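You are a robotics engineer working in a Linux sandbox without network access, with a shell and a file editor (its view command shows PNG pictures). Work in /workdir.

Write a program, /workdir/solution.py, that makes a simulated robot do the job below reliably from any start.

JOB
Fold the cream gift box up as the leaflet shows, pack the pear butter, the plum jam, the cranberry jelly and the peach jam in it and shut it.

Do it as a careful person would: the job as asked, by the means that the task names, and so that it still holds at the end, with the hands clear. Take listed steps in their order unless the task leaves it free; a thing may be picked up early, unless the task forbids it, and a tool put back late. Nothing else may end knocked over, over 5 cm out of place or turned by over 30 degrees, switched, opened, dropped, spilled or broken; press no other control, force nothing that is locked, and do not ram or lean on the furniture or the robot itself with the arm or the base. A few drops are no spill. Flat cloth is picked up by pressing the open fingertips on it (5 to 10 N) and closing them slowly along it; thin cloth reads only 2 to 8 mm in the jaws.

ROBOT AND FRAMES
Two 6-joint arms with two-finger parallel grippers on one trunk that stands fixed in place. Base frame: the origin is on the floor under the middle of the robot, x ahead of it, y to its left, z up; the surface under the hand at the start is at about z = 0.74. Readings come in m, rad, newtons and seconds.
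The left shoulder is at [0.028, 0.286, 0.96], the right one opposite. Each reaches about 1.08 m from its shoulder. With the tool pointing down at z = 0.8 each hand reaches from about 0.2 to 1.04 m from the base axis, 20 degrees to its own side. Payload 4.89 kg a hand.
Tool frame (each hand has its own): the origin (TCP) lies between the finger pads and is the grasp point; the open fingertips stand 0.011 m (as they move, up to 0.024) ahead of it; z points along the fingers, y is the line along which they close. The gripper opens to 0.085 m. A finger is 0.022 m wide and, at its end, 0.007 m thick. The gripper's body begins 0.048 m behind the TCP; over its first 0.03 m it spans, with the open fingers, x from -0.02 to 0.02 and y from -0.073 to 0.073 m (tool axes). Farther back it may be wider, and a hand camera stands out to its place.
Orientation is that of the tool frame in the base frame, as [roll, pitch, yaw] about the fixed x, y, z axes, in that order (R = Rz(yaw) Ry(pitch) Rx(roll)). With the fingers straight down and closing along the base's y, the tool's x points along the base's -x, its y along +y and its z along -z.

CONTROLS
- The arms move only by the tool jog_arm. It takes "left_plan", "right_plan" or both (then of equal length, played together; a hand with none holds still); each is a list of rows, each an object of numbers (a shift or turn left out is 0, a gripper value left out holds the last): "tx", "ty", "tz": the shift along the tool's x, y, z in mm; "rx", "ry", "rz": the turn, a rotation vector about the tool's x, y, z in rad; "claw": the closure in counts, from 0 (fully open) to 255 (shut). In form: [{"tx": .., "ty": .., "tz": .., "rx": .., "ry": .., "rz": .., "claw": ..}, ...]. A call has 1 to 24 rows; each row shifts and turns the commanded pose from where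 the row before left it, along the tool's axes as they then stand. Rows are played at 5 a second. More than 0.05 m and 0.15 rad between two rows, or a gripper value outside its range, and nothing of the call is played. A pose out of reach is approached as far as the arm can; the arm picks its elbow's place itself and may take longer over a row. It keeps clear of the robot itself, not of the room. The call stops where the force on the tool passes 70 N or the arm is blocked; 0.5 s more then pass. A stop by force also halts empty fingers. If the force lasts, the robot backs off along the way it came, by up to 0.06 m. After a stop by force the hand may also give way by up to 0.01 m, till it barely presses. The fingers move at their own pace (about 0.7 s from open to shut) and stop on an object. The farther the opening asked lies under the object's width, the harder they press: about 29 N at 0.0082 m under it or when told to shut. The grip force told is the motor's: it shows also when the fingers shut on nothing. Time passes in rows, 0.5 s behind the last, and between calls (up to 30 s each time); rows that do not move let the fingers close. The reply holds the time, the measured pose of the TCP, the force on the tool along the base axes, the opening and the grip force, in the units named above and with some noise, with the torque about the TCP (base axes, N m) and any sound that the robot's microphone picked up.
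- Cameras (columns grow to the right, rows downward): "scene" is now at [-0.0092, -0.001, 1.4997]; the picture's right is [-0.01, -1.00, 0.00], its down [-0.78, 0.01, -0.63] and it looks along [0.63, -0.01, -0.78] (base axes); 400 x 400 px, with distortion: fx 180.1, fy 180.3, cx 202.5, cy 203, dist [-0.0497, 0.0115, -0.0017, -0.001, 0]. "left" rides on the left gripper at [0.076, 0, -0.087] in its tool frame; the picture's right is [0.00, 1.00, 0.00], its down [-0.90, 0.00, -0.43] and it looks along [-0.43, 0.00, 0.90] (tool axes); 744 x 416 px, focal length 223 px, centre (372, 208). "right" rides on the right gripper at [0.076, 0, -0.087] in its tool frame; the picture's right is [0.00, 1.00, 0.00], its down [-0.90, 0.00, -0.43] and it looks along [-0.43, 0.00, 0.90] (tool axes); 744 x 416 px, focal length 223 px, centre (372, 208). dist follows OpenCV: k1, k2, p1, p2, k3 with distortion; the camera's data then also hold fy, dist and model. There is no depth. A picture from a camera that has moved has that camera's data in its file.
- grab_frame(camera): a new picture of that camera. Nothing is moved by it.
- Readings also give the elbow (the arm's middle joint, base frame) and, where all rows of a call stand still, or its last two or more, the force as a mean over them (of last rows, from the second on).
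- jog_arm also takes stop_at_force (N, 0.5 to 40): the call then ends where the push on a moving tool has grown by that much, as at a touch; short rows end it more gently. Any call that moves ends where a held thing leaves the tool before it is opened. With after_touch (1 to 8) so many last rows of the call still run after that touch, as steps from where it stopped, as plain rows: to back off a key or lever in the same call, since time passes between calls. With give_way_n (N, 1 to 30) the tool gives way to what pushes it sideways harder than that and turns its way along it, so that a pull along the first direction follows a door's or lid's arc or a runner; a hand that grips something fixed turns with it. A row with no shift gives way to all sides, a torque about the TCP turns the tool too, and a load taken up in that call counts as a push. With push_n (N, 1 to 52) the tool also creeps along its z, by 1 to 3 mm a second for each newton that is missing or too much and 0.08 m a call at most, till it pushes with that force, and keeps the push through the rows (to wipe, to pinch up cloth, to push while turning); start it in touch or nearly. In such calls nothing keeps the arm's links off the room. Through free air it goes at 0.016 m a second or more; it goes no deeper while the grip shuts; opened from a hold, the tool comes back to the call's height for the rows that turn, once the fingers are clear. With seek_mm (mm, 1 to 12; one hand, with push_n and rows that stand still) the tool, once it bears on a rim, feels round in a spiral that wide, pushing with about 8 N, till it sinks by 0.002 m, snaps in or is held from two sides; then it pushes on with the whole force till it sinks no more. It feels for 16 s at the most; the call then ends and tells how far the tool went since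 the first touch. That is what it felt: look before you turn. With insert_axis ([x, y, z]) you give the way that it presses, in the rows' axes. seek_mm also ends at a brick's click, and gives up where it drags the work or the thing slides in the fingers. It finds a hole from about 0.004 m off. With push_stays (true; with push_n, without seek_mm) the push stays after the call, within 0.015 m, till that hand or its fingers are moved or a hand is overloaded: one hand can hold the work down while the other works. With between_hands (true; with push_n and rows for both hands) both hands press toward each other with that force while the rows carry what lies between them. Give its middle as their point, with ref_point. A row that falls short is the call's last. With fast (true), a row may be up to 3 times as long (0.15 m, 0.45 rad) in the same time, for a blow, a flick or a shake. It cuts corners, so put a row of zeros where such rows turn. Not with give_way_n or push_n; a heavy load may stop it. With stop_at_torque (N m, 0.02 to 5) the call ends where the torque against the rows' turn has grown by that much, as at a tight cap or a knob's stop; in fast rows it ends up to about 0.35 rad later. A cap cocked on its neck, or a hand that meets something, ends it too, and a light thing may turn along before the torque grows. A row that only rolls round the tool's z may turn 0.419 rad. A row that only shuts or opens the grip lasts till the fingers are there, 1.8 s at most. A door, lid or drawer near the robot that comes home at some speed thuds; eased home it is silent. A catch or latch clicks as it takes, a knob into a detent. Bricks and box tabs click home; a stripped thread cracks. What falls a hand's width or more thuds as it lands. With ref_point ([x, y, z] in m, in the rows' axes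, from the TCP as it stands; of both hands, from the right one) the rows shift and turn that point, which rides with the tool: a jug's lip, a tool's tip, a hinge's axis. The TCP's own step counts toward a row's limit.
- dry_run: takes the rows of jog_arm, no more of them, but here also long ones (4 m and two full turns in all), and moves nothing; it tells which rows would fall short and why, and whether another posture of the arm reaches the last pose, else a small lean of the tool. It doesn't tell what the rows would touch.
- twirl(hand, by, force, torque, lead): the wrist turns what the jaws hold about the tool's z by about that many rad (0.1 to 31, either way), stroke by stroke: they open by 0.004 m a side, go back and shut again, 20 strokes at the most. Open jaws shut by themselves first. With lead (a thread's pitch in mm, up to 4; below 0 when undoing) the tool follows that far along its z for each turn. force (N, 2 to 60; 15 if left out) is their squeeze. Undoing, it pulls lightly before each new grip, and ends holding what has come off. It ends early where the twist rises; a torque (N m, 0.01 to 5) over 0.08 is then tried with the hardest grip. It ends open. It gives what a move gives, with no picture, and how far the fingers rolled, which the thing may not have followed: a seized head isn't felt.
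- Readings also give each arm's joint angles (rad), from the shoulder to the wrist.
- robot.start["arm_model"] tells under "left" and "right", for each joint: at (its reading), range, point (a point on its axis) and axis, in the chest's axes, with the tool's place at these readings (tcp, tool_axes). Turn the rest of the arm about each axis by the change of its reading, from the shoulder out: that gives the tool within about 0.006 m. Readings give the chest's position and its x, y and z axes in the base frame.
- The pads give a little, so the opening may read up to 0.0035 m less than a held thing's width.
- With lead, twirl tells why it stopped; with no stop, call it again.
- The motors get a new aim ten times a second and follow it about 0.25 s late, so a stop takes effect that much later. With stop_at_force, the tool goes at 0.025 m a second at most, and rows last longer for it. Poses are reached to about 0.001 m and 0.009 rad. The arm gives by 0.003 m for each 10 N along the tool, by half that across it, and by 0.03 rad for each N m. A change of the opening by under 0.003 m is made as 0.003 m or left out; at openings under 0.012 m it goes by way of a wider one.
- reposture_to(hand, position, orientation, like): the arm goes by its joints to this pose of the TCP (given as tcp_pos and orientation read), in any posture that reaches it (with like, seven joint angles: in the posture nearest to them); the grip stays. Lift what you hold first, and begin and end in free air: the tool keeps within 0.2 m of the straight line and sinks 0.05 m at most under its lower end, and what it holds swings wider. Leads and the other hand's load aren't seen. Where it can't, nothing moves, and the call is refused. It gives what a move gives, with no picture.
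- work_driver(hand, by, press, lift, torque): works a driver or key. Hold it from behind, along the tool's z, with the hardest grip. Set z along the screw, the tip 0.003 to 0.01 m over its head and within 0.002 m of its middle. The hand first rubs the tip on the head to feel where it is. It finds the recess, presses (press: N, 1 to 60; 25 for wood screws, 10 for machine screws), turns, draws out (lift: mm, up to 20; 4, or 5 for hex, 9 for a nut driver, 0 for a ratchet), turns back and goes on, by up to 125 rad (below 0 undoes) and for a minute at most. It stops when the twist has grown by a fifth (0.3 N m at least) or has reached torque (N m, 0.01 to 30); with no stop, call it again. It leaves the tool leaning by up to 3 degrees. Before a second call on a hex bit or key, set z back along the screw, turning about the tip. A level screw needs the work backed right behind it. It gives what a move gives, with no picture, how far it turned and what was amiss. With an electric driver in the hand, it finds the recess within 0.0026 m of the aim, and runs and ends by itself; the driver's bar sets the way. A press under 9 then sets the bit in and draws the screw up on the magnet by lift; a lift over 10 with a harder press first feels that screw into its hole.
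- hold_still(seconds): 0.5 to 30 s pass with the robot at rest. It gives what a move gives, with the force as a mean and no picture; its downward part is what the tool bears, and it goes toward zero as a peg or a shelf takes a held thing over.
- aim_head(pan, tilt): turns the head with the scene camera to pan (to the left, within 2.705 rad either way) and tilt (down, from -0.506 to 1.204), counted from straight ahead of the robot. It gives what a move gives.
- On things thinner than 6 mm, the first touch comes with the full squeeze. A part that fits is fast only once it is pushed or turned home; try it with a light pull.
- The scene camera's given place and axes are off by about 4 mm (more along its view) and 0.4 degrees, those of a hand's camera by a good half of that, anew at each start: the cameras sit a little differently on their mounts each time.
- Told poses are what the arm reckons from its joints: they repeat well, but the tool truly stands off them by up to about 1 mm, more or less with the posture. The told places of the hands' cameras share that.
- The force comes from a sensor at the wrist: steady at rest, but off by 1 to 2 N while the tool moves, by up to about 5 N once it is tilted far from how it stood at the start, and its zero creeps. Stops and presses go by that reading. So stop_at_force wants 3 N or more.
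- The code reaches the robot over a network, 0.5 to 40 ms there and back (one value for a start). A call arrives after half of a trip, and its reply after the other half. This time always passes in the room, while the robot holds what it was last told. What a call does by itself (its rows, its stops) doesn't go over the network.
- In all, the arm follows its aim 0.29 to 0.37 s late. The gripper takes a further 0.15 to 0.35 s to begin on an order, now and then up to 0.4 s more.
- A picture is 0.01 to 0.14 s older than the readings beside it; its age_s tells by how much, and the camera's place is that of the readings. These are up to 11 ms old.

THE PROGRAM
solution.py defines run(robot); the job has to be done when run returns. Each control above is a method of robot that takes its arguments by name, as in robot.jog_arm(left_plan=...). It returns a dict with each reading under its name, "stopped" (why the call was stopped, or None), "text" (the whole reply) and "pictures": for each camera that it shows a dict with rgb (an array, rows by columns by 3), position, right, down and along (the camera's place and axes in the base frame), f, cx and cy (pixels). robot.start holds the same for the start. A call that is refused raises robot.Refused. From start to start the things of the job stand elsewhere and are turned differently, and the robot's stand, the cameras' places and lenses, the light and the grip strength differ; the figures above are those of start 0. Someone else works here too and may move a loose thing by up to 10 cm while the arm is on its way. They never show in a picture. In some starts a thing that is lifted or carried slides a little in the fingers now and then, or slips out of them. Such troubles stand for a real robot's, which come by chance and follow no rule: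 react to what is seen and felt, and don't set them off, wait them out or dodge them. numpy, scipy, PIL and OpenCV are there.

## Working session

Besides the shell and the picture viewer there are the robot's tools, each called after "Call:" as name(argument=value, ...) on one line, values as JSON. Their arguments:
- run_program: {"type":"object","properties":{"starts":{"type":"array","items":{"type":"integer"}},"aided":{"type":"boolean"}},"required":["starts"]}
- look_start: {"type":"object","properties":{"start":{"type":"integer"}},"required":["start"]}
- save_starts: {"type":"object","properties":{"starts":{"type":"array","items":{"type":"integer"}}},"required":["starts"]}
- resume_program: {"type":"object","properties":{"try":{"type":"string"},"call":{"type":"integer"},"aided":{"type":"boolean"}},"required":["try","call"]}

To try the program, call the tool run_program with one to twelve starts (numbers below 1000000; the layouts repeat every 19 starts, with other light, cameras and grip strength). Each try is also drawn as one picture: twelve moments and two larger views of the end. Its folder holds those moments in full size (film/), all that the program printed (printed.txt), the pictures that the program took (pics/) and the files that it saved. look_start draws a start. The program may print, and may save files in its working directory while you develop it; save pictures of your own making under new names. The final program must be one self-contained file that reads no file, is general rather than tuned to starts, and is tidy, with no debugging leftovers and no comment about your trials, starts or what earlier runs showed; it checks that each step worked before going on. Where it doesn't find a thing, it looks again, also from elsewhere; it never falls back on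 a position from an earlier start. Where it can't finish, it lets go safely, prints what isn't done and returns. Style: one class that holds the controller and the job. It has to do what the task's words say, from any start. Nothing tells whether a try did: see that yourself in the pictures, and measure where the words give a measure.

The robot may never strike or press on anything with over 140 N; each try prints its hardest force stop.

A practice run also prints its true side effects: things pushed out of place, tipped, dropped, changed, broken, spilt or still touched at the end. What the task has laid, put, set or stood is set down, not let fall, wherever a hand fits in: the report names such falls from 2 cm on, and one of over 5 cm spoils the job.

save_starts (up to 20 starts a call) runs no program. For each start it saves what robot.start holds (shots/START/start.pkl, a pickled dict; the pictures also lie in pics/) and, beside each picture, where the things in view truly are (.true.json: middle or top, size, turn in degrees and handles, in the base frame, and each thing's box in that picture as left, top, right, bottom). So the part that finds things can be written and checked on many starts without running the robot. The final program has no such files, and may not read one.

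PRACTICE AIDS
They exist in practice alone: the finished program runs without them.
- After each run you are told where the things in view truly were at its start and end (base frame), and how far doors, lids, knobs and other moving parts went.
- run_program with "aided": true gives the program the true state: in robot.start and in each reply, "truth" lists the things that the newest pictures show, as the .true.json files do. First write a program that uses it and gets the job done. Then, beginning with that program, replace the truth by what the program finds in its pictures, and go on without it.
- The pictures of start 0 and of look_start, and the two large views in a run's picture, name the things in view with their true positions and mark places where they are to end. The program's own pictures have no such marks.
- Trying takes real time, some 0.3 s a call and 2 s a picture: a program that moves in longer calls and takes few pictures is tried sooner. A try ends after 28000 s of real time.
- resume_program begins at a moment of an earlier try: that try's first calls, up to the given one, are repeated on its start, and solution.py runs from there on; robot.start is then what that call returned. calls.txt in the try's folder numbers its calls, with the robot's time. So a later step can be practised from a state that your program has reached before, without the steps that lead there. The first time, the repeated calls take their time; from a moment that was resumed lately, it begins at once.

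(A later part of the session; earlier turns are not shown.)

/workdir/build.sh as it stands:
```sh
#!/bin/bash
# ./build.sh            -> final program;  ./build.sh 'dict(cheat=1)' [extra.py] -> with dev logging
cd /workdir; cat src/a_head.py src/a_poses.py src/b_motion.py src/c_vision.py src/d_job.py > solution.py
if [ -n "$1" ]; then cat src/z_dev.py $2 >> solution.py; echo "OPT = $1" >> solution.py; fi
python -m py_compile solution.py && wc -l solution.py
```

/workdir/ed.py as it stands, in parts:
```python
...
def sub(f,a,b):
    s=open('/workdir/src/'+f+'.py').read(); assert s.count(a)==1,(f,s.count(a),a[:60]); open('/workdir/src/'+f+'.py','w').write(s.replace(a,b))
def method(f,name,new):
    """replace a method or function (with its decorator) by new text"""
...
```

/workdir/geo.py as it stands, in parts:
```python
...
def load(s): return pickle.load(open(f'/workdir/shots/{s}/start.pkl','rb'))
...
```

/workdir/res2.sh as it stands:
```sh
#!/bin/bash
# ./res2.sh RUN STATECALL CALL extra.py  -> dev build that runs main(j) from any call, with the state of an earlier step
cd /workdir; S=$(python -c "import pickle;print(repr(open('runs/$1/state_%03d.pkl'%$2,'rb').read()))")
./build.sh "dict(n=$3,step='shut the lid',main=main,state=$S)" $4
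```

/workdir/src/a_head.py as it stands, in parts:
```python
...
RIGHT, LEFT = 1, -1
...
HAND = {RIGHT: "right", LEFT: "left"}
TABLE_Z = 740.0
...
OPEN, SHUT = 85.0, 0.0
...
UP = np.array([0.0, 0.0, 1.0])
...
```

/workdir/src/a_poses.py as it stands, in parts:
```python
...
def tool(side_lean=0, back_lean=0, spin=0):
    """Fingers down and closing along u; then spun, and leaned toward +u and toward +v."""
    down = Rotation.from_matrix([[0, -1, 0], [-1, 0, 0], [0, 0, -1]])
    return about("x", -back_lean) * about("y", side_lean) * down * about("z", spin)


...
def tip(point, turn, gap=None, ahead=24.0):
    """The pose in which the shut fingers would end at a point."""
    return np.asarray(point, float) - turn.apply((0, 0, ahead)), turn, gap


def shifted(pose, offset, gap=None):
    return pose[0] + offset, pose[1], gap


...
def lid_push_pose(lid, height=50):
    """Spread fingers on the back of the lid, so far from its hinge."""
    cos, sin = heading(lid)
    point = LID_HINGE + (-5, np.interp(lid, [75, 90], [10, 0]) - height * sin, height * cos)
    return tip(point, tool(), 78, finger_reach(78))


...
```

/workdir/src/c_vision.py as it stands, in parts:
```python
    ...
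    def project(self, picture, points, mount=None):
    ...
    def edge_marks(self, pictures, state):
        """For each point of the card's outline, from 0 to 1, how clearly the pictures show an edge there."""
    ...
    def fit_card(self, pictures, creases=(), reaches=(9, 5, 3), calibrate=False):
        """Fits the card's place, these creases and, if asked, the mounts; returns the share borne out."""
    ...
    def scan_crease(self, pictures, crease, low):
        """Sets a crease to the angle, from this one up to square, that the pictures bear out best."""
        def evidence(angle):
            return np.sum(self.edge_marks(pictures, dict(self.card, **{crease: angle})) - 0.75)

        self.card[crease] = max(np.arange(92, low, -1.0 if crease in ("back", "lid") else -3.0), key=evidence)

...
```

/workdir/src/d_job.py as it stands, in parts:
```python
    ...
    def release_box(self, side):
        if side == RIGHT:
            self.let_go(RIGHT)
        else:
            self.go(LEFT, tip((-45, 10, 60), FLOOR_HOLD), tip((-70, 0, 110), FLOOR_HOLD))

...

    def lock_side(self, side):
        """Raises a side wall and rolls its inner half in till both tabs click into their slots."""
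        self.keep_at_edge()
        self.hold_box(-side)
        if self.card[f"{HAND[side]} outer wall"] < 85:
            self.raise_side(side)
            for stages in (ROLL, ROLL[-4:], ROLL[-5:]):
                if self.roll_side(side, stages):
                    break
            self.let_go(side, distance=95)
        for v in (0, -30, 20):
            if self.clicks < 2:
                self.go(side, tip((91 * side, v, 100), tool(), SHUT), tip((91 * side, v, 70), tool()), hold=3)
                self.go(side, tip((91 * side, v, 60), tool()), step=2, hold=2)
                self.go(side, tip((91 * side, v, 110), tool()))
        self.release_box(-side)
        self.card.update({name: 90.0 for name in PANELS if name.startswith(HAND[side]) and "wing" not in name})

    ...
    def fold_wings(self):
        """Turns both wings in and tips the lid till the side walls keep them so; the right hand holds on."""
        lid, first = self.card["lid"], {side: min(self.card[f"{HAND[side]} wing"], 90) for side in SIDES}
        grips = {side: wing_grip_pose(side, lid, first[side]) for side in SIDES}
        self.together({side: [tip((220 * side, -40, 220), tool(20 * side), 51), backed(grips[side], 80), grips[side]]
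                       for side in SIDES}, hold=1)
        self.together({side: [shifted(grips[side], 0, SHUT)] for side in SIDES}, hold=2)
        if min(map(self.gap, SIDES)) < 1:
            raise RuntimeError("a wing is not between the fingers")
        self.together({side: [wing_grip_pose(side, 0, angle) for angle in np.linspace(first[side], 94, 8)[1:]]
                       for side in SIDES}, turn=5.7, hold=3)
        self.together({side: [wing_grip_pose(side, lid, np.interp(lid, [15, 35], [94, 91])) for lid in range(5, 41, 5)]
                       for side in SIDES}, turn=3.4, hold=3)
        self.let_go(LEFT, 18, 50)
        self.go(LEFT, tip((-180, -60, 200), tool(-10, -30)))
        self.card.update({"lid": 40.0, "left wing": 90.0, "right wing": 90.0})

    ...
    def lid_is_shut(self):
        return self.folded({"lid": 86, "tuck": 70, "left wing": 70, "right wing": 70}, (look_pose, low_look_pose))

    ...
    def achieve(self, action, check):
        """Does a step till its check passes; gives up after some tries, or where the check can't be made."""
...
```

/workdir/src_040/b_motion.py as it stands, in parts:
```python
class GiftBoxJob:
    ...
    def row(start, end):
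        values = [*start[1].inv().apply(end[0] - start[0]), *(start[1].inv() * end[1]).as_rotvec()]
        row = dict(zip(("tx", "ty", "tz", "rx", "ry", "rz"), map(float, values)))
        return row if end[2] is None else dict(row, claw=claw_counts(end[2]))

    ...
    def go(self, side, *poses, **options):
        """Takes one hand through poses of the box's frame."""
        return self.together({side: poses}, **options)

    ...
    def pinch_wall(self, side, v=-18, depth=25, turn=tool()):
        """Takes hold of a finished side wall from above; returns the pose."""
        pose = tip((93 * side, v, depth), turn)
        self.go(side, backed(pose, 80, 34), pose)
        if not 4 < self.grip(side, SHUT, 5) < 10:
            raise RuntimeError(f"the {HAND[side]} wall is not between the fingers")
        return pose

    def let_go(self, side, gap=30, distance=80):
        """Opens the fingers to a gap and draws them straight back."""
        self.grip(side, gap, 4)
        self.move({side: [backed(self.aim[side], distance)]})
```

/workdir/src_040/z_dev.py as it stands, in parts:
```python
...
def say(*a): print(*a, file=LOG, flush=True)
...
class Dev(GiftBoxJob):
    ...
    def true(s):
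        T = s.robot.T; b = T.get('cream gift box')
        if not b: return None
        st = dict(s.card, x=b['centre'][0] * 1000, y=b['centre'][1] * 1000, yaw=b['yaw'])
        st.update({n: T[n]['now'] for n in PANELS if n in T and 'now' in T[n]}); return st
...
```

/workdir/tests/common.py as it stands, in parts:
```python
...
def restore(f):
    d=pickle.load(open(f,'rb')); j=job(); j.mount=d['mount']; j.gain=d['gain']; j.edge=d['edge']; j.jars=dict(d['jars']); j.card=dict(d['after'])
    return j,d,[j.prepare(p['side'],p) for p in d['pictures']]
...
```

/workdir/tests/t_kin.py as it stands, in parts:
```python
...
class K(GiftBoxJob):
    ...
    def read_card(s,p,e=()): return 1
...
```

```bash
cd /workdir && cat ed.py && python - <<'EOF'
from ed import *
sub('d_job', '''        for v in (0, -30, 20):
            if self.clicks < 2:
                self.go(side, tip((91 * side, v, 100), tool(), SHUT), tip((91 * side, v, 70), tool()), hold=3)
                self.go(side, tip((91 * side, v, 60), tool()), step=2, hold=2)
                self.go(side, tip((91 * side, v, 110), tool()))
        self.release_box(-side)
''', '''        self.seat_tabs(side)
        self.release_box(-side)
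''')
sub('d_job', '''    def lock_side(self, side):
''', '''    def seat_tabs(self, side):
        """Presses on a rolled wall till its tabs click; if they don't, squeezes its foot over the slots again."""
        top = tip((91 * side, 0, 60), tool())
        for _ in range(3):
            if self.clicks < 2:
                self.go(side, shifted(top, 40 * UP, SHUT), shifted(top, 10 * UP), hold=3)
                self.go(side, top, step=2, hold=2)
                self.go(side, shifted(top, 50 * UP))
            if self.clicks < 2:
                self.pinch_wall(side, depth=12)
                self.let_go(side, distance=95)

    def lock_side(self, side):
''')
EOF
ls runs/043_start22/state_* | tail -4; awk -F'[][]' '$2>=362 && $2<=413' runs/043_start22/dev.txt | sed 's/| box.*//' | cut -c1-150; cat tests/common.py
```

```text
import re
def sub(f,a,b):
    s=open('/workdir/src/'+f+'.py').read(); assert s.count(a)==1,(f,s.count(a),a[:60]); open('/workdir/src/'+f+'.py','w').write(s.replace(a,b))
def method(f,name,new):
    """replace a method or function (with its decorator) by new text"""
    s=open('/workdir/src/'+f+'.py').read()
    m=re.search(r'^( *)(@staticmethod\n *)?def '+name+r'\(',s,re.M); ind=m.group(1)
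    body=s.index('\n',s.index(':\n',m.end())+0)
    e=re.search(r'\n\n+(?= {0,%d}\S)'%len(ind),s[body:]); end=body+e.start()+1 if e else len(s)
    if not new: end=body+e.end() if e else end
    open('/workdir/src/'+f+'.py','w').write(s[:m.start()]+(new.strip('\n')+'\n' if new else '')+s[end:])
runs/043_start22/state_347.pkl
runs/043_start22/state_368.pkl
runs/043_start22/state_384.pkl
runs/043_start22/state_413.pkl
[362] 753s     r[30.9 -9.2 63.4] F[-0.3  0.4 -1.3] g43.7 e0.9/4 |  
[363] 754s     r[ 30.7 -29.2 115.9] F[-0.3  0.9 -0.2] g43.7 e0.9/5 |  
[363] 754s STEP from 347: put_jar_in ('peach jam',) -> None |  
[364] 756s     l[-229.9  -45.3  176.1] F[-0.4 -0.1  0.1] g0.0 e0.7/8 r[229.8 -44.9 176.6] F[-0.4  0.5 -0.4] g43.7 e1.0/4 |  
[365] 759s     l[-128.    10.3  285.4] F[-0.6 -0.3 -0.4] g84.6 e0.8/6 r[128.   10.5 286.1] F[ 0.5  0.7 -0.7] g85.0 e0.5/5 |  
[367] 759s LOOK 0.93 at 700 6 -89.3 moved 0.2 B=91(90) F=89(89) |  
[368] 763s     l[-230.2  -45.2  175.9] F[-0.1  0.   0.5] g0.0 e0.8/8 r[230.6 -44.5 177.1] F[ 0.2  0.7 -0.2] g0.0 e1.6/4 |  
[368] 763s INBOX True peac [684. -24.] e[2.4 1.1] uv [ 30. -16.] |  
[368] 763s STEP from 363: jar_is_packed ('peach jam',) -> True |  
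[369] 765s     r[93.1 -3.8 32.5] F[-0.6 -0.1 -0.5] g32.0 e1.3/2 |  
[370] 767s     r[93.6 -3.6 32.3] F[-0.  -0.2 -0.1] g6.2 e1.5/2 |  
[371] 771s     l[-44.5  55.8 197.2] F[ 0.   0.3 -0.1] g64.4 e1.9/5 |  
[372] 773s     l[-44.4  55.6 197.2] F[ 0.2  0.2 -0.2] g2.0 e1.9/2 |  
[373] 778s     l[-43.9  93.  161.9] F[0.8 0.9 5.1] g2.0 e2.2/15 | L=-28 T=108 
[374] 780s     l[-44.9  20.4 181.7] F[-1.6  1.   3.7] g2.0 e1.4/8 | L=5 T=61 
[375] 782s     l[-44.8  20.3 181.3] F[-0.3  1.   1.1] g28.1 e1.8/8 | L=-2 
[376] 783s     l[-45.1 -33.9 205.7] F[-0.2  1.1  1. ] g28.1 e1.8/8 | T=59 
[377] 786s     l[-200.2  -69.3  249.5] F[-0.2  0.5  0.9] g28.1 e0.9/8 |  
[378] 788s     r[93.5 -3.5 32.2] F[-0.7 -0.2 -0.2] g27.7 e1.6/2 |  
[379] 789s     r[ 94.2 -37.9 104.6] F[-0.8  1.1 -1.2] g27.7 e1.5/2 |  
[379] 789s STEP from 368: crease_tuck  -> None |  
[380] 791s     l[-230.1  -45.4  175. ] F[ 0.2 -0.2  0.5] g28.1 e1.5/9 r[230.7 -44.5 176.6] F[-0.2  0.2 -0.5] g27.7 e1.4/6 | liw=92 
[381] 794s     l[-127.    10.1  284.4] F[-0.4  0.  -0.2] g85.0 e2.0/8 r[128.2  10.6 286. ] F[ 0.8  0.1 -0.5] g85.0 e0.6/6 |  
[383] 794s LOOK 0.97 at 696 7 -89.3 moved 3.7 T=58(59) B=89(91) F=93(89) |  
[384] 799s     l[-230.3  -45.1  175.3] F[-0.5  0.1 -0.1] g0.0 e1.3/8 r[230.3 -44.8 176.3] F[-0.1  1.2  0.2] g0.0 e1.1/3 |  
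[384] 799s STEP from 379: folded ({'tuck': 45},) -> True |  
  [385] RESYNC left [-0.  -1.  -2.3] 0.000
[385] 803s     l[-121.5   55.9  120.7] F[-0.5 -0.6  0. ] g48.0 e0.0/7 r[122.2  56.5 122.8] F[ 0.8 -0.1 -0.4] g48.4 e0.6/5 |  
[386] 805s     l[-123.4   56.3  123.9] F[-1.3 -0.1 -0.2] g2.0 e1.3/5 r[122.3  56.6 122.8] F[ 1.2  0.8 -0.6] g2.0 e0.7/4 |  
  [387] RESYNC left [0. 0. 0.] 0.013
[387] 810s     l[-86.1  22.  123.6] F[ 1.1 -0.1  0.8] g2.0 e0.7/0 r[ 85.9  22.9 123.1] F[-1.9  0.6 -0.6] g2.0 e0.8/8 | rw=93 lw=93 
[388] 815s     l[-88.   -8.6  88.3] F[2.8 0.6 1.4] g2.0 e1.2/4 r[87.6 -7.2 87.9] F[-4.9  0.2 -0.2] g2.0 e1.6/8 | rw=90 lw=91 
[389] 817s     l[-88.4  -8.5  88.4] F[-0.3  1.   1.1] g16.8 e1.3/8 | lw=88 
[390] 818s     l[-87.6 -56.2 103.1] F[-0.6  1.1  0.4] g16.8 e1.4/8 |  
[391] 820s     l[-179.8  -60.6  201.9] F[-0.4  0.3  0.4] g16.8 e2.0/9 | F=90 L=38 
[392] 823s     l[-5.8 36.3 94.5] F[-0.2  0.4  0. ] g77.2 e1.8/7 |  
[393] 825s     r[88.4 -7.3 87.6] F[-1.6  0.1 -0.9] g16.8 e1.5/4 | rw=87 
[394] 826s     r[ 88.1 -55.3 102. ] F[-1.4 -0.2 -1.5] g16.8 e1.4/5 |  
[395] 828s     r[  10.7 -115.7  140.9] F[-1.  -0.3 -1.5] g0.0 e0.9/3 |  
[396] 830s     l[-5.9 27.2 85.4] F[-0.6  2.1  1.7] g77.6 e3.0/7 | L=51 
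[397] 835s     r[ 10.7 -47.9  85.1] F[-1.5 -2.2  0.6] g0.0 e1.4/5 | L=53 T=110 
[398] 837s     l[-6.1 22.5 77.9] F[-0.3  3.2  4.2] g77.6 e4.6/8 r[ 10.3 -49.9  78. ] F[-1.2 -2.3 -1. ] g0.0 e1.1/4 | L=60 T=112 
[399] 840s     r[  10.3 -135.7  111.7] F[-0.9  1.  -1.4] g0.0 e0.9/4 | L=62 T=105 
[400] 843s     l[-6.   9.3 58.1] F[-0.5  0.9  1.6] g77.6 e2.3/6 | L=84 T=95 
[401] 844s     l[-6.1  9.2 71.8] F[-0.3  0.3 -0.2] g77.2 e1.2/7 |  
[402] 846s     l[ -5.2 -33.2  61.9] F[-0.3  0.  -0.1] g77.2 e0.9/7 |  
[403] 848s     l[ -5.4 -35.8  50.5] F[-0.1  1.2  2. ] g77.6 e1.2/7 | L=91 T=89 
[405] 861s     l[ -5.6 -36.5 123.7] F[-0.2 -0.2 -0.4] g77.2 e1.3/7 |  
[405] 861s STEP from 384: shut_lid  -> None |  
  [406] RESYNC left [-1.8  0.3  1.8] 0.000
  [406] RESYNC right [ 1.1 -0.   2.2] 0.000
[406] 863s     l[-230.4  -47.5  178.2] F[0.1 0.4 0.2] g77.2 e0.0/9 r[230.  -44.7 178.6] F[-0.9  0.1 -0.4] g0.0 e0.0/4 |  
[407] 866s     l[-127.4   10.1  285.6] F[-0.5 -0.4 -0.3] g85.0 e0.8/9 r[127.3   9.3 285. ] F[0.6 0.5 0.2] g85.0 e1.5/7 |  
[410] 869s     l[-212.1    1.    94.8] F[-0.3 -1.2 -0.7] g85.0 e1.0/7 r[211.8   0.4  94.3] F[ 0.7 -0.9 -0.9] g85.0 e0.5/10 |  
[412] 869s LOOK 0.87 at 699 7 -89.6 moved 2.5 L=89(91) T=40(89) lw=89(89) rw=92(88) B=92(91) F=87(89) |  
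[413] 877s     l[-229.9  -46.   176.5] F[-0.2  0.2  0.3] g0.0 e0.4/9 r[229.8 -45.3 175.8] F[ 0.2  1.1 -0.3] g0.0 e0.7/9 |  
[413] 877s STEP from 405: lid_is_shut  -> False |  
import sys,os,glob,json,time,warnings,pickle; sys.path.insert(0,'/workdir'); os.chdir('/workdir')
from geo import load,truth,pic
from PIL import Image
src=''.join(open(f'src/{n}.py').read() for n in ('a_head','a_poses','b_motion','c_vision','d_job'))
exec(compile(src,'job','exec'))
np.set_printoptions(precision=1,suppress=True,linewidth=200)
class FakeRobot:
    start=load(9)
def job(): return GiftBoxJob(FakeRobot())
def restore(f):
    d=pickle.load(open(f,'rb')); j=job(); j.mount=d['mount']; j.gain=d['gain']; j.edge=d['edge']; j.jars=dict(d['jars']); j.card=dict(d['after'])
    return j,d,[j.prepare(p['side'],p) for p in d['pictures']]
def draw(j,p,scale=1,state=None):
    im=np.nan_to_num(p['image'],nan=0).clip(0,255).astype(np.uint8); im[np.isnan(p['image'][...,0])]=(0,0,90)
    im=cv2.resize(im,None,fx=scale,fy=scale,interpolation=cv2.INTER_CUBIC)
    _,px,_=j.outline(p,state or j.card)
    for q in px:
        if np.abs(q).max()<3000: cv2.circle(im,tuple(np.round((q+.5)*scale-.5).astype(int)),0 if scale<3 else 1,(0,0,255),-1)
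    return im
```

```bash
cd /workdir && cat > exp2/tuckout.py <<'EOF'
def main(j):
    j.fold_wings()
    lid = lid_push_pose(j.card["lid"])
    j.go(LEFT, tip((-170, 30, 200), tool(), 78), shifted(lid, (0, 15, 80)), shifted(lid, (0, 10, 20)), shifted(lid, (0, 2, 2)))
    j.let_go(RIGHT, 18, 50)
    j.go(RIGHT, tip((200, -110, 140), tool(0, -55)))
    j.go(LEFT, *map(lid_push_pose, (50, 60, 72, 80, 86)), step=2, touch=14)
    j.go(LEFT, shifted(lid_push_pose(86), 15 * UP), step=10)
    j.card.update(lid=86.0, tuck=90.0)
    j.achieve(j.shut_lid, j.lid_is_shut)
EOF
./res2.sh 043_start22 384 384 exp2/tuckout.py
```

```text
1384 solution.py
```

Call:
resume_program(try="043_start22", call=384, aided=true)

```text
start 22: the program crashed; ended at 835 s after 14 calls; force stops 0; side effects: gift mailer lid is still touched; picture: runs/046_start22/film.png
truly, at the start (base frame, m): cream gift box middle [0.717, 0.041, 0.741], turned -115.0 degrees; pear butter middle [0.916, 0.381, 0.758], turned 136.0 degrees; cream gift box inside top [0.721, 0.039, 0.742], turned -115.0 degrees; plum jam middle [0.811, 0.269, 0.758], turned 153.0 degrees; cranberry jelly middle [0.892, -0.279, 0.758], turned 65.0 degrees; peach jam middle [0.777, -0.367, 0.758], turned 146.0 degrees; cream gift box right inner wall middle [0.637, -0.135, 0.741], turned to 0.0 degrees (shut 90.0, open 0.0); cream gift box right wall top middle [0.65, -0.105, 0.741], turned to 0.0 degrees (shut 90.0, open 0.0); cream gift box right outer wall middle [0.664, -0.075, 0.741], turned to -0.0 degrees (shut 90.0, open 0.0); cream gift box right front ear middle [0.59, -0.031, 0.741], turned to -0.0 degrees (shut 90.0, open 0.0); cream gift box right back ear middle [0.745, -0.102, 0.741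], turned to 0.0 degrees (shut 90.0, open 0.0); cream gift box left front ear middle [0.688, 0.184, 0.741], turned to -0.0 degrees (shut 90.0, open 0.0); cream gift box front wall middle [0.638, 0.077, 0.741], turned to 0.0 degrees (shut 90.0, open 0.0); cream gift box right lid wing middle [0.829, -0.132, 0.741], turned to 0.0 degrees (shut 90.0, open 0.0); cream gift box left wall top middle [0.783, 0.187, 0.741], turned to 0.0 degrees (shut 90.0, open 0.0); cream gift box left outer wall middle [0.77, 0.156, 0.741], turned to -0.0 degrees (shut 90.0, open 0.0)
truly, at the end (base frame, m): cream gift box middle [0.698, 0.006, 0.741], turned -89.0 degrees; pear butter middle [0.729, 0.036, 0.76], turned 137.0 degrees; cream gift box inside top [0.702, 0.006, 0.742], turned -89.0 degrees; plum jam middle [0.682, 0.035, 0.76], turned 153.0 degrees; cranberry jelly middle [0.727, -0.023, 0.76], turned 66.0 degrees; peach jam middle [0.681, -0.025, 0.76], turned 148.0 degrees; cream gift box lid middle [0.7, 0.006, 0.82], turned to 71.0 degrees (shut 90.0, open 0.0); cream gift box back wall middle [0.753, 0.007, 0.772], turned to 91.2 degrees (shut 90.0, open 0.0); cream gift box tuck flap middle [0.627, 0.005, 0.818], turned to 58.4 degrees (shut 90.0, open 0.0); cream gift box front wall middle [0.642, 0.005, 0.772], turned to 89.5 degrees (shut 90.0, open 0.0); cream gift box left lid wing middle [0.691, 0.094, 0.798], turned to 88.5 degrees (shut 90.0, open 0.0); cream gift box left wall top middle [0.696, 0.1, 0.803], turned to 87.3 degrees (shut 90.0, open 0.0); cream gift box right lid wing middle [0.693, -0.082, 0.798], turned to 88.2 degrees (shut 90.0, open 0.0); cream gift box right wall top middle [0.699, -0.087, 0.803], turned to 89.9 degrees (shut 90.0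, open 0.0); cream gift box left inner wall middle [0.696, 0.097, 0.773], turned to 92.3 degrees (shut 90.0, open 0.0); cream gift box left outer wall middle [0.696, 0.102, 0.772], turned to 89.6 degrees (shut 90.0, open 0.0)
truly, parts that move: cream gift box right inner wall turns from 90 (shut) to 0 (open) degrees: 0 at the start, 0 to 98.3 on the way, 90.2 at the end; cream gift box right wall top turns from 90 (shut) to 0 (open) degrees: 0 at the start, 0 to 103.5 on the way, 89.9 at the end; cream gift box right outer wall turns from 90 (shut) to 0 (open) degrees: -0 at the start, -0.1 to 90.4 on the way, 89.6 at the end; cream gift box right front ear turns from 90 (shut) to 0 (open) degrees: -0 at the start, -27.7 to 149.3 on the way, 89.5 at the end; cream gift box right back ear turns from 90 (shut) to 0 (open) degrees: 0 at the start, -27.6 to 152.4 on the way, 89.5 at the end; cream gift box left front ear turns from 90 (shut) to 0 (open) degrees: -0 at the start, -27.7 to 151.7 on the way, 89.5 at the end; cream gift box front wall turns from 90 (shut) to 0 (open) degrees: 0 at the start, 0 to 149.4 on the way, 89.5 at the end; cream gift box right lid wing turns from 90 (shut) to 0 (open) degrees: 0 at the start, 0 to 93.3 on the way, 88.2 at the end
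Traceback (most recent call last):
  File "solution.py", line 1372, in run
    if 'main' in OPT: OPT['main'](job)
                      ~~~~~~~~~~~^^^^^
  File "solution.py", line 1383, in main
    j.achieve(j.shut_lid, j.lid_is_shut)
    ~~~~~~~~~^^^^^^^^^^^^^^^^^^^^^^^^^^^
  File "solution.py", line 1274, in achieve
    self.attempt(action)
    ~~~~~~~~~~~~^^^^^^^^
  File "solution.py", line 1360, in attempt
    if f.__name__ != 'folded' and '_is_' not in f.__name__: pickle.dump({k: v for k, v in vars(s).items() if k not in ('robot', 'reading', 'aim')}, open(f'state_{n:03d}.pkl', 'wb'))
                                                            ~~~~~~~~~~~^^^^^^^^^^^^^^^^^^^^^^^^^^^^^^^^^^^^^^^^^^^^^^^^^^^^^^^^^^^^^^^^^^^^^^^^^^^^^^^^^^^^^^^^^^^^^^^^^^^^^^^^^^^^^^
AttributeError: Can't get local object 'run.<locals>.<lambda>'
```

```bash
cd /workdir && grep -n "seat_tabs" src/d_job.py && sed -i "s/if k not in ('robot', 'reading', 'aim')}/if k not in ('robot', 'reading', 'aim', 'plan')}/" src/z_dev.py && grep -c "'aim', 'plan'" src/z_dev.py && ./res2.sh 043_start22 384 384 exp2/tuckout.py && ls runs | tail -4 && tail -5 runs/046_start22/dev.txt | cut -c1-150
```

```text
335:    def seat_tabs(self, side):
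357:        self.seat_tabs(side)
1
1384 solution.py
043_start35
044_start27
045_start27
046_start22
[393] 826s     r[87.6 -7.8 88. ] F[-1.4 -0.2 -0.9] g16.8 e1.2/4 | L=36 rw=87 | box [0.8 2.7] 0.3
[394] 827s     r[ 87.5 -56.2 102.4] F[-1.6 -0.3 -0.9] g16.8 e0.7/4 |  | box [0.8 2.7] 0.3
[395] 828s     r[ 199.8 -109.3  140.8] F[-1.7 -0.1 -1.5] g16.8 e1.0/5 |  | box [0.8 1.7] 0.3
[397] 834s     l[-4.6  9.3 57.9] F[-0.3  1.3  1.3] g77.6 e1.9/5 | L=84 | box [0.8 1.7] 0.3
[398] 836s     l[-4.6  9.1 71.9] F[-0.1  0.  -0.4] g77.2 e0.9/5 | L=71 | box [0.8 1.7] 0.3
```

Call:
resume_program(try="043_start22", call=384, aided=true)

```text
start 22: the program ran to its end; ended at 869 s after 26 calls; force stops 0; side effects: none; picture: runs/047_start22/film.png
truly, at the start (base frame, m): cream gift box middle [0.717, 0.041, 0.741], turned -115.0 degrees; pear butter middle [0.916, 0.381, 0.758], turned 136.0 degrees; cream gift box inside top [0.721, 0.039, 0.742], turned -115.0 degrees; plum jam middle [0.811, 0.269, 0.758], turned 153.0 degrees; cranberry jelly middle [0.892, -0.279, 0.758], turned 65.0 degrees; peach jam middle [0.777, -0.367, 0.758], turned 146.0 degrees; cream gift box right inner wall middle [0.637, -0.135, 0.741], turned to 0.0 degrees (shut 90.0, open 0.0); cream gift box right wall top middle [0.65, -0.105, 0.741], turned to 0.0 degrees (shut 90.0, open 0.0); cream gift box right outer wall middle [0.664, -0.075, 0.741], turned to -0.0 degrees (shut 90.0, open 0.0); cream gift box right front ear middle [0.59, -0.031, 0.741], turned to -0.0 degrees (shut 90.0, open 0.0); cream gift box right back ear middle [0.745, -0.102, 0.741], turned to 0.0 degrees (shut 90.0, open 0.0); cream gift box left front ear middle [0.688, 0.184, 0.741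], turned to -0.0 degrees (shut 90.0, open 0.0); cream gift box front wall middle [0.638, 0.077, 0.741], turned to 0.0 degrees (shut 90.0, open 0.0); cream gift box right lid wing middle [0.829, -0.132, 0.741], turned to 0.0 degrees (shut 90.0, open 0.0); cream gift box left wall top middle [0.783, 0.187, 0.741], turned to 0.0 degrees (shut 90.0, open 0.0); cream gift box left outer wall middle [0.77, 0.156, 0.741], turned to -0.0 degrees (shut 90.0, open 0.0)
truly, at the end (base frame, m): cream gift box middle [0.697, 0.006, 0.741], turned -89.0 degrees; peach jam middle [0.68, -0.025, 0.76], turned 148.0 degrees; cream gift box right wall top middle [0.699, -0.087, 0.803], turned to 89.9 degrees (shut 90.0, open 0.0); cream gift box left wall top middle [0.695, 0.1, 0.803], turned to 87.3 degrees (shut 90.0, open 0.0); cream gift box right lid wing middle [0.693, -0.082, 0.798], turned to 88.2 degrees (shut 90.0, open 0.0); cream gift box left lid wing middle [0.689, 0.094, 0.798], turned to 88.5 degrees (shut 90.0, open 0.0); cream gift box right outer wall middle [0.699, -0.09, 0.772], turned to 89.6 degrees (shut 90.0, open 0.0); cream gift box left outer wall middle [0.695, 0.102, 0.772], turned to 89.6 degrees (shut 90.0, open 0.0); cream gift box tuck flap middle [0.623, 0.005, 0.823], turned to 48.8 degrees (shut 90.0, open 0.0); cream gift box lid middle [0.699, 0.006, 0.82], turned to 70.6 degrees (shut 90.0, open 0.0); cream gift box front wall middle [0.641, 0.005, 0.772], turned to 91.1 degrees (shut 90.0, open 0.0)
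truly, parts that move: cream gift box right inner wall turns from 90 (shut) to 0 (open) degrees: 0 at the start, 0 to 90.4 on the way, 90.2 at the end; cream gift box right wall top turns from 90 (shut) to 0 (open) degrees: 0 at the start, 0 to 90 on the way, 89.9 at the end; cream gift box right outer wall turns from 90 (shut) to 0 (open) degrees: -0 at the start, -0 to 89.6 on the way, 89.6 at the end; cream gift box right front ear turns from 90 (shut) to 0 (open) degrees: -0 at the start, -0 to -0 on the way, -0 at the end; cream gift box right back ear turns from 90 (shut) to 0 (open) degrees: 0 at the start, 0 to 0 on the way, 0 at the end; cream gift box left front ear turns from 90 (shut) to 0 (open) degrees: -0 at the start, -0 to -0 on the way, -0 at the end; cream gift box front wall turns from 90 (shut) to 0 (open) degrees: 0 at the start, 0 to 91.2 on the way, 91.1 at the end; cream gift box right lid wing turns from 90 (shut) to 0 (open) degrees: 0 at the start, 0 to 93.3 on the way, 88.2 at the end
```

```bash
cd /workdir && r=$(ls runs | tail -1); echo $r; awk -F'[][]' '$2>=397' runs/$r/dev.txt | sed 's/| box.*//' | cut -c1-150 | grep -E "L=|T=|w=|STEP|TROUBLE|LOOK|STOP"
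```

```text
047_start22
[397] 834s     l[-4.6  9.3 57.9] F[-0.3  1.3  1.3] g77.6 e1.9/5 | L=84 
[398] 836s     l[-4.6  9.1 71.9] F[-0.1  0.  -0.4] g77.2 e0.9/5 | L=71 
[399] 838s     l[ -4.  -33.5  62.5] F[-0.  -0.9  1. ] g77.6 e1.8/5 | L=84 
[400] 840s     l[ -4.4 -35.1  55.8] F[-0.3  0.4  2.4] g76.4 e0.0/0 | L=88 T=49 
[402] 852s     l[ -4.8 -36.  121.4] F[-0.3  0.1 -0.3] g76.0 e1.2/5 | L=71 
[402] 852s STEP from 398: shut_lid  -> None |  
[409] 860s LOOK 0.89 at 698 8 -88.6 moved 1.8 L=87(71) T=81(49) lw=92(88) rw=92(88) B=92(91) F=88(91) |  
[410] 869s STEP from 402: lid_is_shut  -> True |  
```

```bash
cd /workdir && cd tests && cat > t_shutview.py <<'EOF'
from common import *
rows=[]
for f in sys.argv[1:]:
    j,d,ps=restore(f); row=[]
    for p in ps:
        c=j.project(p,np.array([j.card['x'],j.card['y'],TABLE_Z+40])).astype(int); r=85 if len(row)<2 else 130
        im=np.pad(np.nan_to_num(p['image'],nan=0).clip(0,255).astype(np.uint8),((200,200),(200,200),(0,0)))
        row.append(cv2.resize(im[c[1]+200-r:c[1]+200+r,c[0]+200-r:c[0]+200+r],(380,380),interpolation=cv2.INTER_CUBIC))
    rows.append(np.hstack(row))
Image.fromarray(np.vstack(rows)).save('view/a.png')
EOF
python t_shutview.py runs/047_start22/409_look.pkl runs/043_start22/412_look.pkl
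```

```text
(no output)
```

View /workdir/view/a.png

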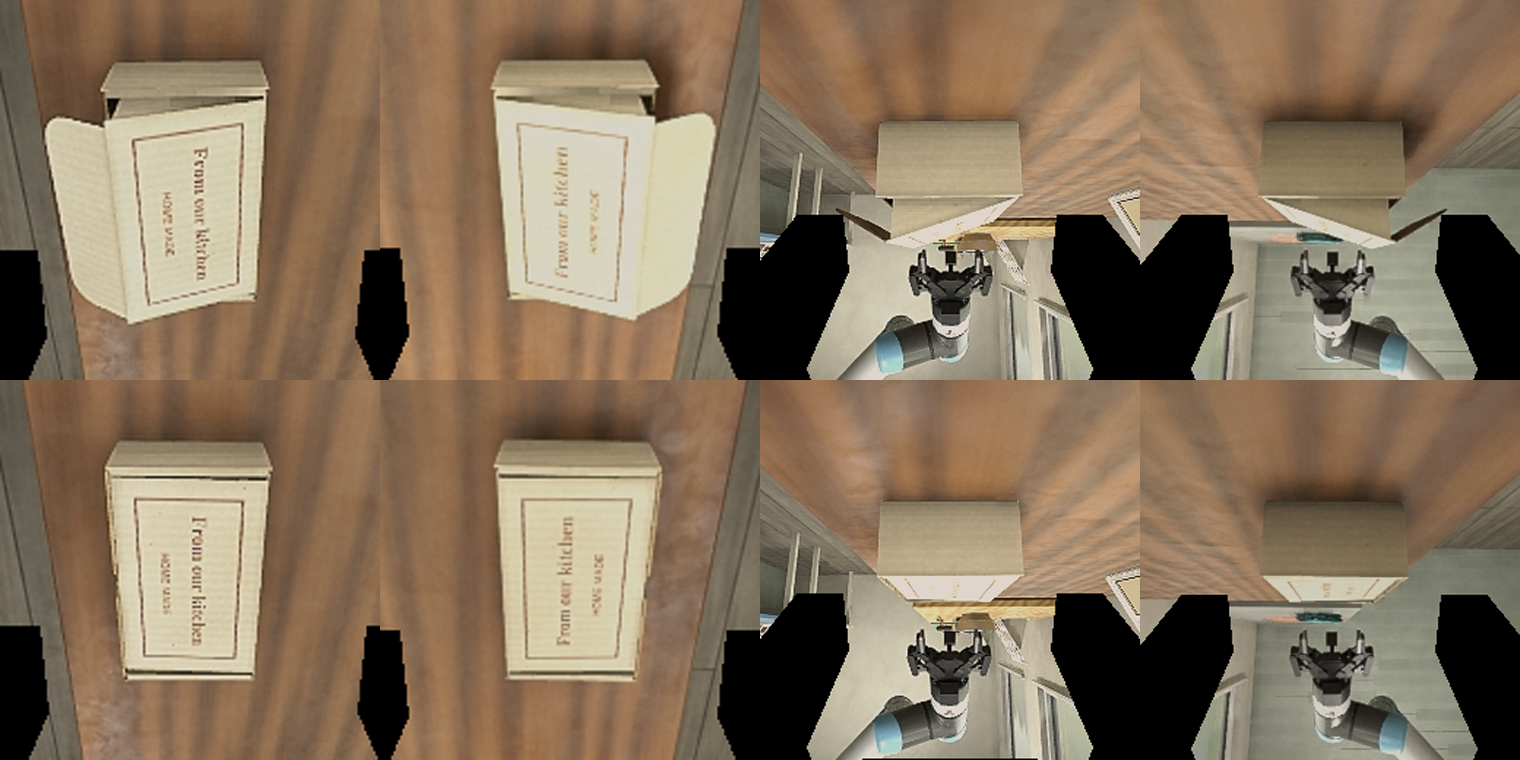

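```bash
cd /workdir/tests && cat > t_shut.py <<'EOF'
from common import *
np.set_printoptions(precision=0)
for f in sys.argv[1:]:
    j,d,ps=restore(f); j.card.update({'lid':90,'tuck':90,'left wing':90,'right wing':90,'back':91,'front':90})
    t=time.time(); print(f, 'rows lid, cols tuck', list(range(30,111,10)))
    for L in range(90,49,-4):
        print(L, np.array([np.sum(j.edge_marks(ps,dict(j.card,lid=L,tuck=T))-0.75) for T in range(30,111,10)]))
    print(time.time()-t)
EOF
python t_shut.py runs/047_start22/409_look.pkl runs/043_start22/412_look.pkl
```

```text
runs/047_start22/409_look.pkl rows lid, cols tuck [30, 40, 50, 60, 70, 80, 90, 100, 110]
90 [51. 76. 45. 82. 91. 95. 91. 92. 92.]
86 [58.  3. 41. 41. 76. 88. 87. 87. 87.]
82 [44. -3.  2. 18. 62. 68. 74. 75. 73.]
78 [46. 27. -9.  3. 51. 62. 75. 73. 75.]
74 [ 81. 141.  88.  57.  60. 111. 115. 120. 123.]
70 [ 86. 118. 174.  99.  95. 132. 138. 144. 148.]
66 [18. 20. 69. 44. 35. 38. 42. 46. 53.]
62 [ 10.  -8.  32.  19.  11.   9. -13. -13.  -8.]
58 [ 20.   1.  19.  29.  -9.  13.  14. -40. -39.]
54 [34. 21. 32. 52.  2. 11. 23. 28. 22.]
50 [26. 19. 39. 56.  8.  7. 16. 55. 73.]
2.239118814468384
runs/043_start22/412_look.pkl rows lid, cols tuck [30, 40, 50, 60, 70, 80, 90, 100, 110]
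90 [105. 146. 124. 161. 171. 174. 174. 175. 175.]
86 [ 26.  21.  45.  45.  85. 101. 102. 102. 101.]
82 [ 32. -27.  17.  18.  72.  79.  80.  81.  80.]
78 [ 36. -11.  -6.   1.  33.  64.  71.  68.  69.]
74 [-15.  20. -28. -10. -13.  45.  54.  50.  51.]
70 [-20.  35.   7.  -7.  -8.  34.  46.  45.  46.]
66 [-24.   8.  14. -27. -18.  -7.  18.  23.  21.]
62 [-11. -14.  21. -27. -16. -23. -14.  -8.  -1.]
58 [  2.  -8.  30.  -9.  -7. -11.   2. -36. -27.]
54 [14.  5. 41. 11.  5.  0.  6. 16. 23.]
50 [ 8. 13. 47. 20. 14.  9. 13. 27. 58.]
2.1454052925109863
```

```bash
cd /workdir/tests && cat t_look.py; nproc; cat > t_shut2.py <<'EOF'
from common import *
from multiprocessing import Pool
def one(f):
    d=pickle.load(open(f,'rb'))
    if 'lid' not in d['expected']: return None
    j,d,ps=restore(f); cr=list(d['expected']); out=f[5:]
    fmt=lambda r: f" | {r:.2f} "+' '.join(f'{j.card[n]:.0f}' for n in cr)
    j.card=dict(d['before']); out+=fmt(j.read_card(ps,cr)); out+=fmt(j.read_card(ps,cr))
    j.card=dict(d['before']); r=j.fit_card(ps); out+=fmt(r); out+=fmt(j.read_card(ps,cr)); 
    return out+' || '+' '.join(f"{d['true'][n]:.0f}" for n in cr)
fs=[sorted(glob.glob(r+'/*_look.pkl'))[-k] for r in sorted(glob.glob('runs/04[137]_*')) for k in (1,2) if len(glob.glob(r+'/*_look.pkl'))>=k]
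with Pool(4) as p:
    for o in p.map(one,fs):
        if o: print(o)
EOF
OMP_NUM_THREADS=1 python t_shut2.py
```

```text
from common import *
from multiprocessing import Pool
def abbr(n): return {'front': 'F', 'back': 'B', 'lid': 'L', 'tuck': 'T'}.get(n) or ''.join(w[0] for w in n.split())
def one(f):
    j,d,ps=restore(f); j.card=dict(d['before']); exp=d['expected']; t=d['true']
    r=j.read_card(ps,exp); names=list(dict.fromkeys([*exp,'back','front']))
    bad=r<0.87 or max(abs(j.card[n]-t[n]) for n in names)>3.5 or np.abs(j.in_box((t['x'],t['y']))).max()>3
    return bad,f"{f[5:]} {r:.2f} box {j.in_box((t['x'],t['y']))} {t['yaw']-j.card['yaw']:.1f} "+' '.join(f"{abbr(n)}={j.card[n]:.0f}({t[n]:.0f})" for n in names)
if __name__=='__main__':
    fs=[f for a in sys.argv[1:] for f in sorted(glob.glob('runs/'+a+('' if a.endswith('pkl') else '/*_look.pkl')))]
    R=Pool(2).map(one,fs)
    for b,o in R:
        if b or len(fs)<9: print(o)
    print(len(R),'looks',sum(b for b,_ in R),'odd')
2
041_start14/421_look.pkl | 0.91 89 82 93 92 | 0.91 89 80 90 92 | 0.88 90 90 90 90 | 0.91 89 82 93 92 || 91 89 89 88
041_start15/401_look.pkl | 0.90 90 75 92 92 | 0.90 90 80 92 92 | 0.86 90 90 90 90 | 0.90 90 78 92 92 || 91 89 89 88
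041_start16/397_look.pkl | 0.92 90 82 89 92 | 0.92 89 83 92 92 | 0.89 90 90 90 90 | 0.92 90 82 89 92 || 91 89 89 88
041_start17/419_look.pkl | 0.92 89 79 92 92 | 0.92 89 81 92 92 | 0.90 90 90 90 90 | 0.92 89 81 92 92 || 91 89 89 88
041_start18/383_look.pkl | 0.88 89 82 78 92 | 0.88 89 82 78 92 | 0.87 90 90 90 90 | 0.88 89 82 78 92 || 91 89 89 88
041_start20/392_look.pkl | 0.89 88 80 78 92 | 0.89 88 82 78 92 | 0.87 90 90 90 90 | 0.89 88 80 78 92 || 91 89 89 88
041_start21/388_look.pkl | 0.90 91 80 92 92 | 0.90 91 79 92 92 | 0.88 90 90 90 90 | 0.90 91 80 92 92 || 91 89 89 88
043_start19/415_look.pkl | 0.93 90 76 92 92 | 0.93 90 78 92 92 | 0.86 90 90 90 90 | 0.93 90 75 92 78 || 91 89 89 88
043_start22/425_look.pkl | 0.91 90 92 92 92 | 0.91 89 82 92 92 | 0.87 90 40 89 92 | 0.91 90 92 92 92 || 91 89 89 88
043_start22/412_look.pkl | 0.87 89 40 89 92 | 0.89 89 92 92 92 | 0.87 90 90 90 90 | 0.87 89 40 89 92 || 91 89 89 88
043_start23/399_look.pkl | 0.91 90 82 92 92 | 0.91 90 81 92 92 | 0.89 90 90 90 90 | 0.91 90 76 92 92 || 91 89 89 88
043_start24/409_look.pkl | 0.91 89 75 94 92 | 0.91 89 92 92 92 | 0.86 90 90 90 90 | 0.91 89 75 94 92 || 91 89 89 88
043_start25/383_look.pkl | 0.92 88 83 93 91 | 0.92 88 82 93 91 | 0.88 90 90 90 90 | 0.92 88 81 93 92 || 91 89 89 88
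043_start28/411_look.pkl | 0.92 89 71 92 92 | 0.92 89 79 92 92 | 0.89 90 90 90 90 | 0.92 89 75 89 92 || 91 89 89 88
043_start29/427_look.pkl | 0.92 90 86 92 92 | 0.92 90 81 92 92 | 0.90 90 90 90 90 | 0.92 90 86 92 92 || 91 89 89 88
043_start34/433_look.pkl | 0.91 89 75 92 92 | 0.91 89 83 92 92 | 0.88 90 90 90 90 | 0.90 89 77 92 92 || 91 89 89 88
043_start35/408_look.pkl | 0.90 90 81 96 92 | 0.90 90 80 94 92 | 0.91 90 90 90 90 | 0.90 90 75 94 92 || 91 89 89 88
047_start22/409_look.pkl | 0.89 87 81 92 92 | 0.89 88 80 88 91 | 0.86 90 90 90 90 | 0.88 90 84 92 92 || 71 49 88 88
```

```bash
cd /workdir && python - <<'EOF'
from ed import *
method('c_vision','read_card','''
    def read_card(self, pictures, creases=()):
        """Measures the card's place and these creases; returns how well the pictures bear that out."""
        loose = [wall for wall in ("back", "front") if self.card[wall] > 60 and wall not in creases]
        if all(self.card[f"{hand} outer wall"] > 80 for hand in HAND.values()):
            loose = []
            self.card.update(back=90.5, front=89.5)
        for crease in (*loose, *creases):
            self.scan_crease(pictures, crease, 74 if crease in loose else -15)
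        return self.fit_card(pictures, [*loose, *creases])
''')
EOF
cd tests && OMP_NUM_THREADS=1 python t_shut2.py | cut -d'|' -f1,2,3,7
```

```text
041_start14/421_look.pkl | 0.91 90 83 92 92 | 0.91 90 82 92 92 | 91 89 89 88
041_start15/401_look.pkl | 0.90 91 81 90 89 | 0.90 91 74 92 89 | 91 89 89 88
041_start16/397_look.pkl | 0.93 90 96 92 92 | 0.92 90 81 92 92 | 91 89 89 88
041_start17/419_look.pkl | 0.91 91 92 89 86 | 0.92 91 92 83 92 | 91 89 89 88
041_start18/383_look.pkl | 0.89 90 79 77 92 | 0.89 90 79 77 83 | 91 89 89 88
041_start20/392_look.pkl | 0.91 90 82 92 92 | 0.91 90 82 78 92 | 91 89 89 88
041_start21/388_look.pkl | 0.90 92 79 92 92 | 0.90 92 98 83 92 | 91 89 89 88
043_start19/415_look.pkl | 0.92 90 82 92 92 | 0.92 90 81 92 92 | 91 89 89 88
043_start22/425_look.pkl | 0.90 91 81 92 92 | 0.90 91 81 92 94 | 91 89 89 88
043_start22/412_look.pkl | 0.89 91 81 92 83 | 0.89 91 81 92 83 | 91 89 89 88
043_start23/399_look.pkl | 0.90 90 85 89 92 | 0.90 90 90 89 92 | 91 89 89 88
043_start24/409_look.pkl | 0.90 90 80 93 92 | 0.90 90 80 92 83 | 91 89 89 88
043_start25/383_look.pkl | 0.92 90 92 92 92 | 0.92 90 83 92 92 | 91 89 89 88
043_start28/411_look.pkl | 0.92 90 92 83 92 | 0.92 90 92 83 92 | 91 89 89 88
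043_start29/427_look.pkl | 0.90 92 79 92 92 | 0.91 91 83 92 92 | 91 89 89 88
043_start34/433_look.pkl | 0.91 91 83 92 92 | 0.91 91 82 92 92 | 91 89 89 88
043_start35/408_look.pkl | 0.90 91 95 92 86 | 0.90 91 81 97 86 | 91 89 89 88
047_start22/409_look.pkl | 0.89 89 86 92 92 | 0.89 89 86 92 83 | 71 49 88 88
```

```bash
cd /workdir/tests && cat > t_shut3.py <<'EOF'
from common import *
np.set_printoptions(precision=0)
j,d,ps=restore('runs/047_start22/409_look.pkl')
print({k:round(float(v),1) for k,v in d['before'].items()}); print({k:round(float(d['true'][k]),1) for k in ('x','y','yaw')}, {k:round(float(d['after'][k]),1) for k in ('x','y','yaw')})
for tag,st in (('before',d['before']),('after',d['after']),('true xy',dict(d['before'],**{k:d['true'][k] for k in ('x','y','yaw')}))):
    st=dict(st,back=90.5,front=89.5,tuck=90,**{'left wing':90,'right wing':90})
    print(tag,np.array([np.sum(j.edge_marks(ps,dict(st,lid=L))-0.75) for L in range(92,62,-1)]))
EOF
python t_shut3.py
```

```text
{'x': 696.3, 'y': 6.7, 'yaw': -89.3, 'floor': 0.0, 'front': 93.1, 'back': 88.7, 'lid': 90.0, 'tuck': 90.0, 'right front ear': 90.0, 'right back ear': 90.0, 'right outer wall': 90.0, 'right wall top': 90.0, 'right inner wall': 90.0, 'right wing': 90.0, 'left front ear': 90.0, 'left back ear': 90.0, 'left outer wall': 89.2, 'left wall top': 90.0, 'left inner wall': 90.0, 'left wing': 90.0}
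{'x': 697.0, 'y': 6.0, 'yaw': -89.0} {'x': 697.9, 'y': 7.6, 'yaw': -88.6}
before [ 93. 110. 148. 164. 139. 112.  99.  94.  91.  86.  79.  73.  71.  73.  77.  83.  96. 106. 121. 143. 155. 157. 145. 123. 100.  80.  63.  50.  38.  28.]
after [ 82.  99. 119. 137. 117.  92.  84.  83.  78.  75.  71.  69.  68.  72.  77.  86. 100. 112. 128. 143. 143. 139. 119.  89.  66.  41.  22.   7.  -7. -21.]
true xy [ 97. 113. 145. 162. 139. 113. 102.  97.  93.  91.  85.  80.  78.  80.  85.  94. 104. 116. 132. 150. 158. 158. 142. 116.  93.  71.  55.  38.  28.  16.]
```

```bash
cd /workdir && cat > exp2/ajar.py <<'EOF'
def main(j):
    j.card.update({"lid": 62.0, "tuck": 100.0, "left wing": 90.0, "right wing": 90.0})
    for a in (76, 82, 86):
        lid = lid_push_pose(j.true()['lid'])
        if a > 76: j.go(LEFT, tip((-170, 30, 200), tool(), 78), shifted(lid, (0, 5, 80)), shifted(lid, (0, 2, 10)))
        j.go(LEFT, lid_push_pose(a), step=2)
        j.go(LEFT, shifted(lid_push_pose(a), 70 * UP), step=10)
        j.card.update(lid=90.0, tuck=90.0)
        say('RESULT', j.lid_is_shut())
EOF
./res2.sh 043_start22 384 399 exp2/ajar.py
```

```text
1386 solution.py
```

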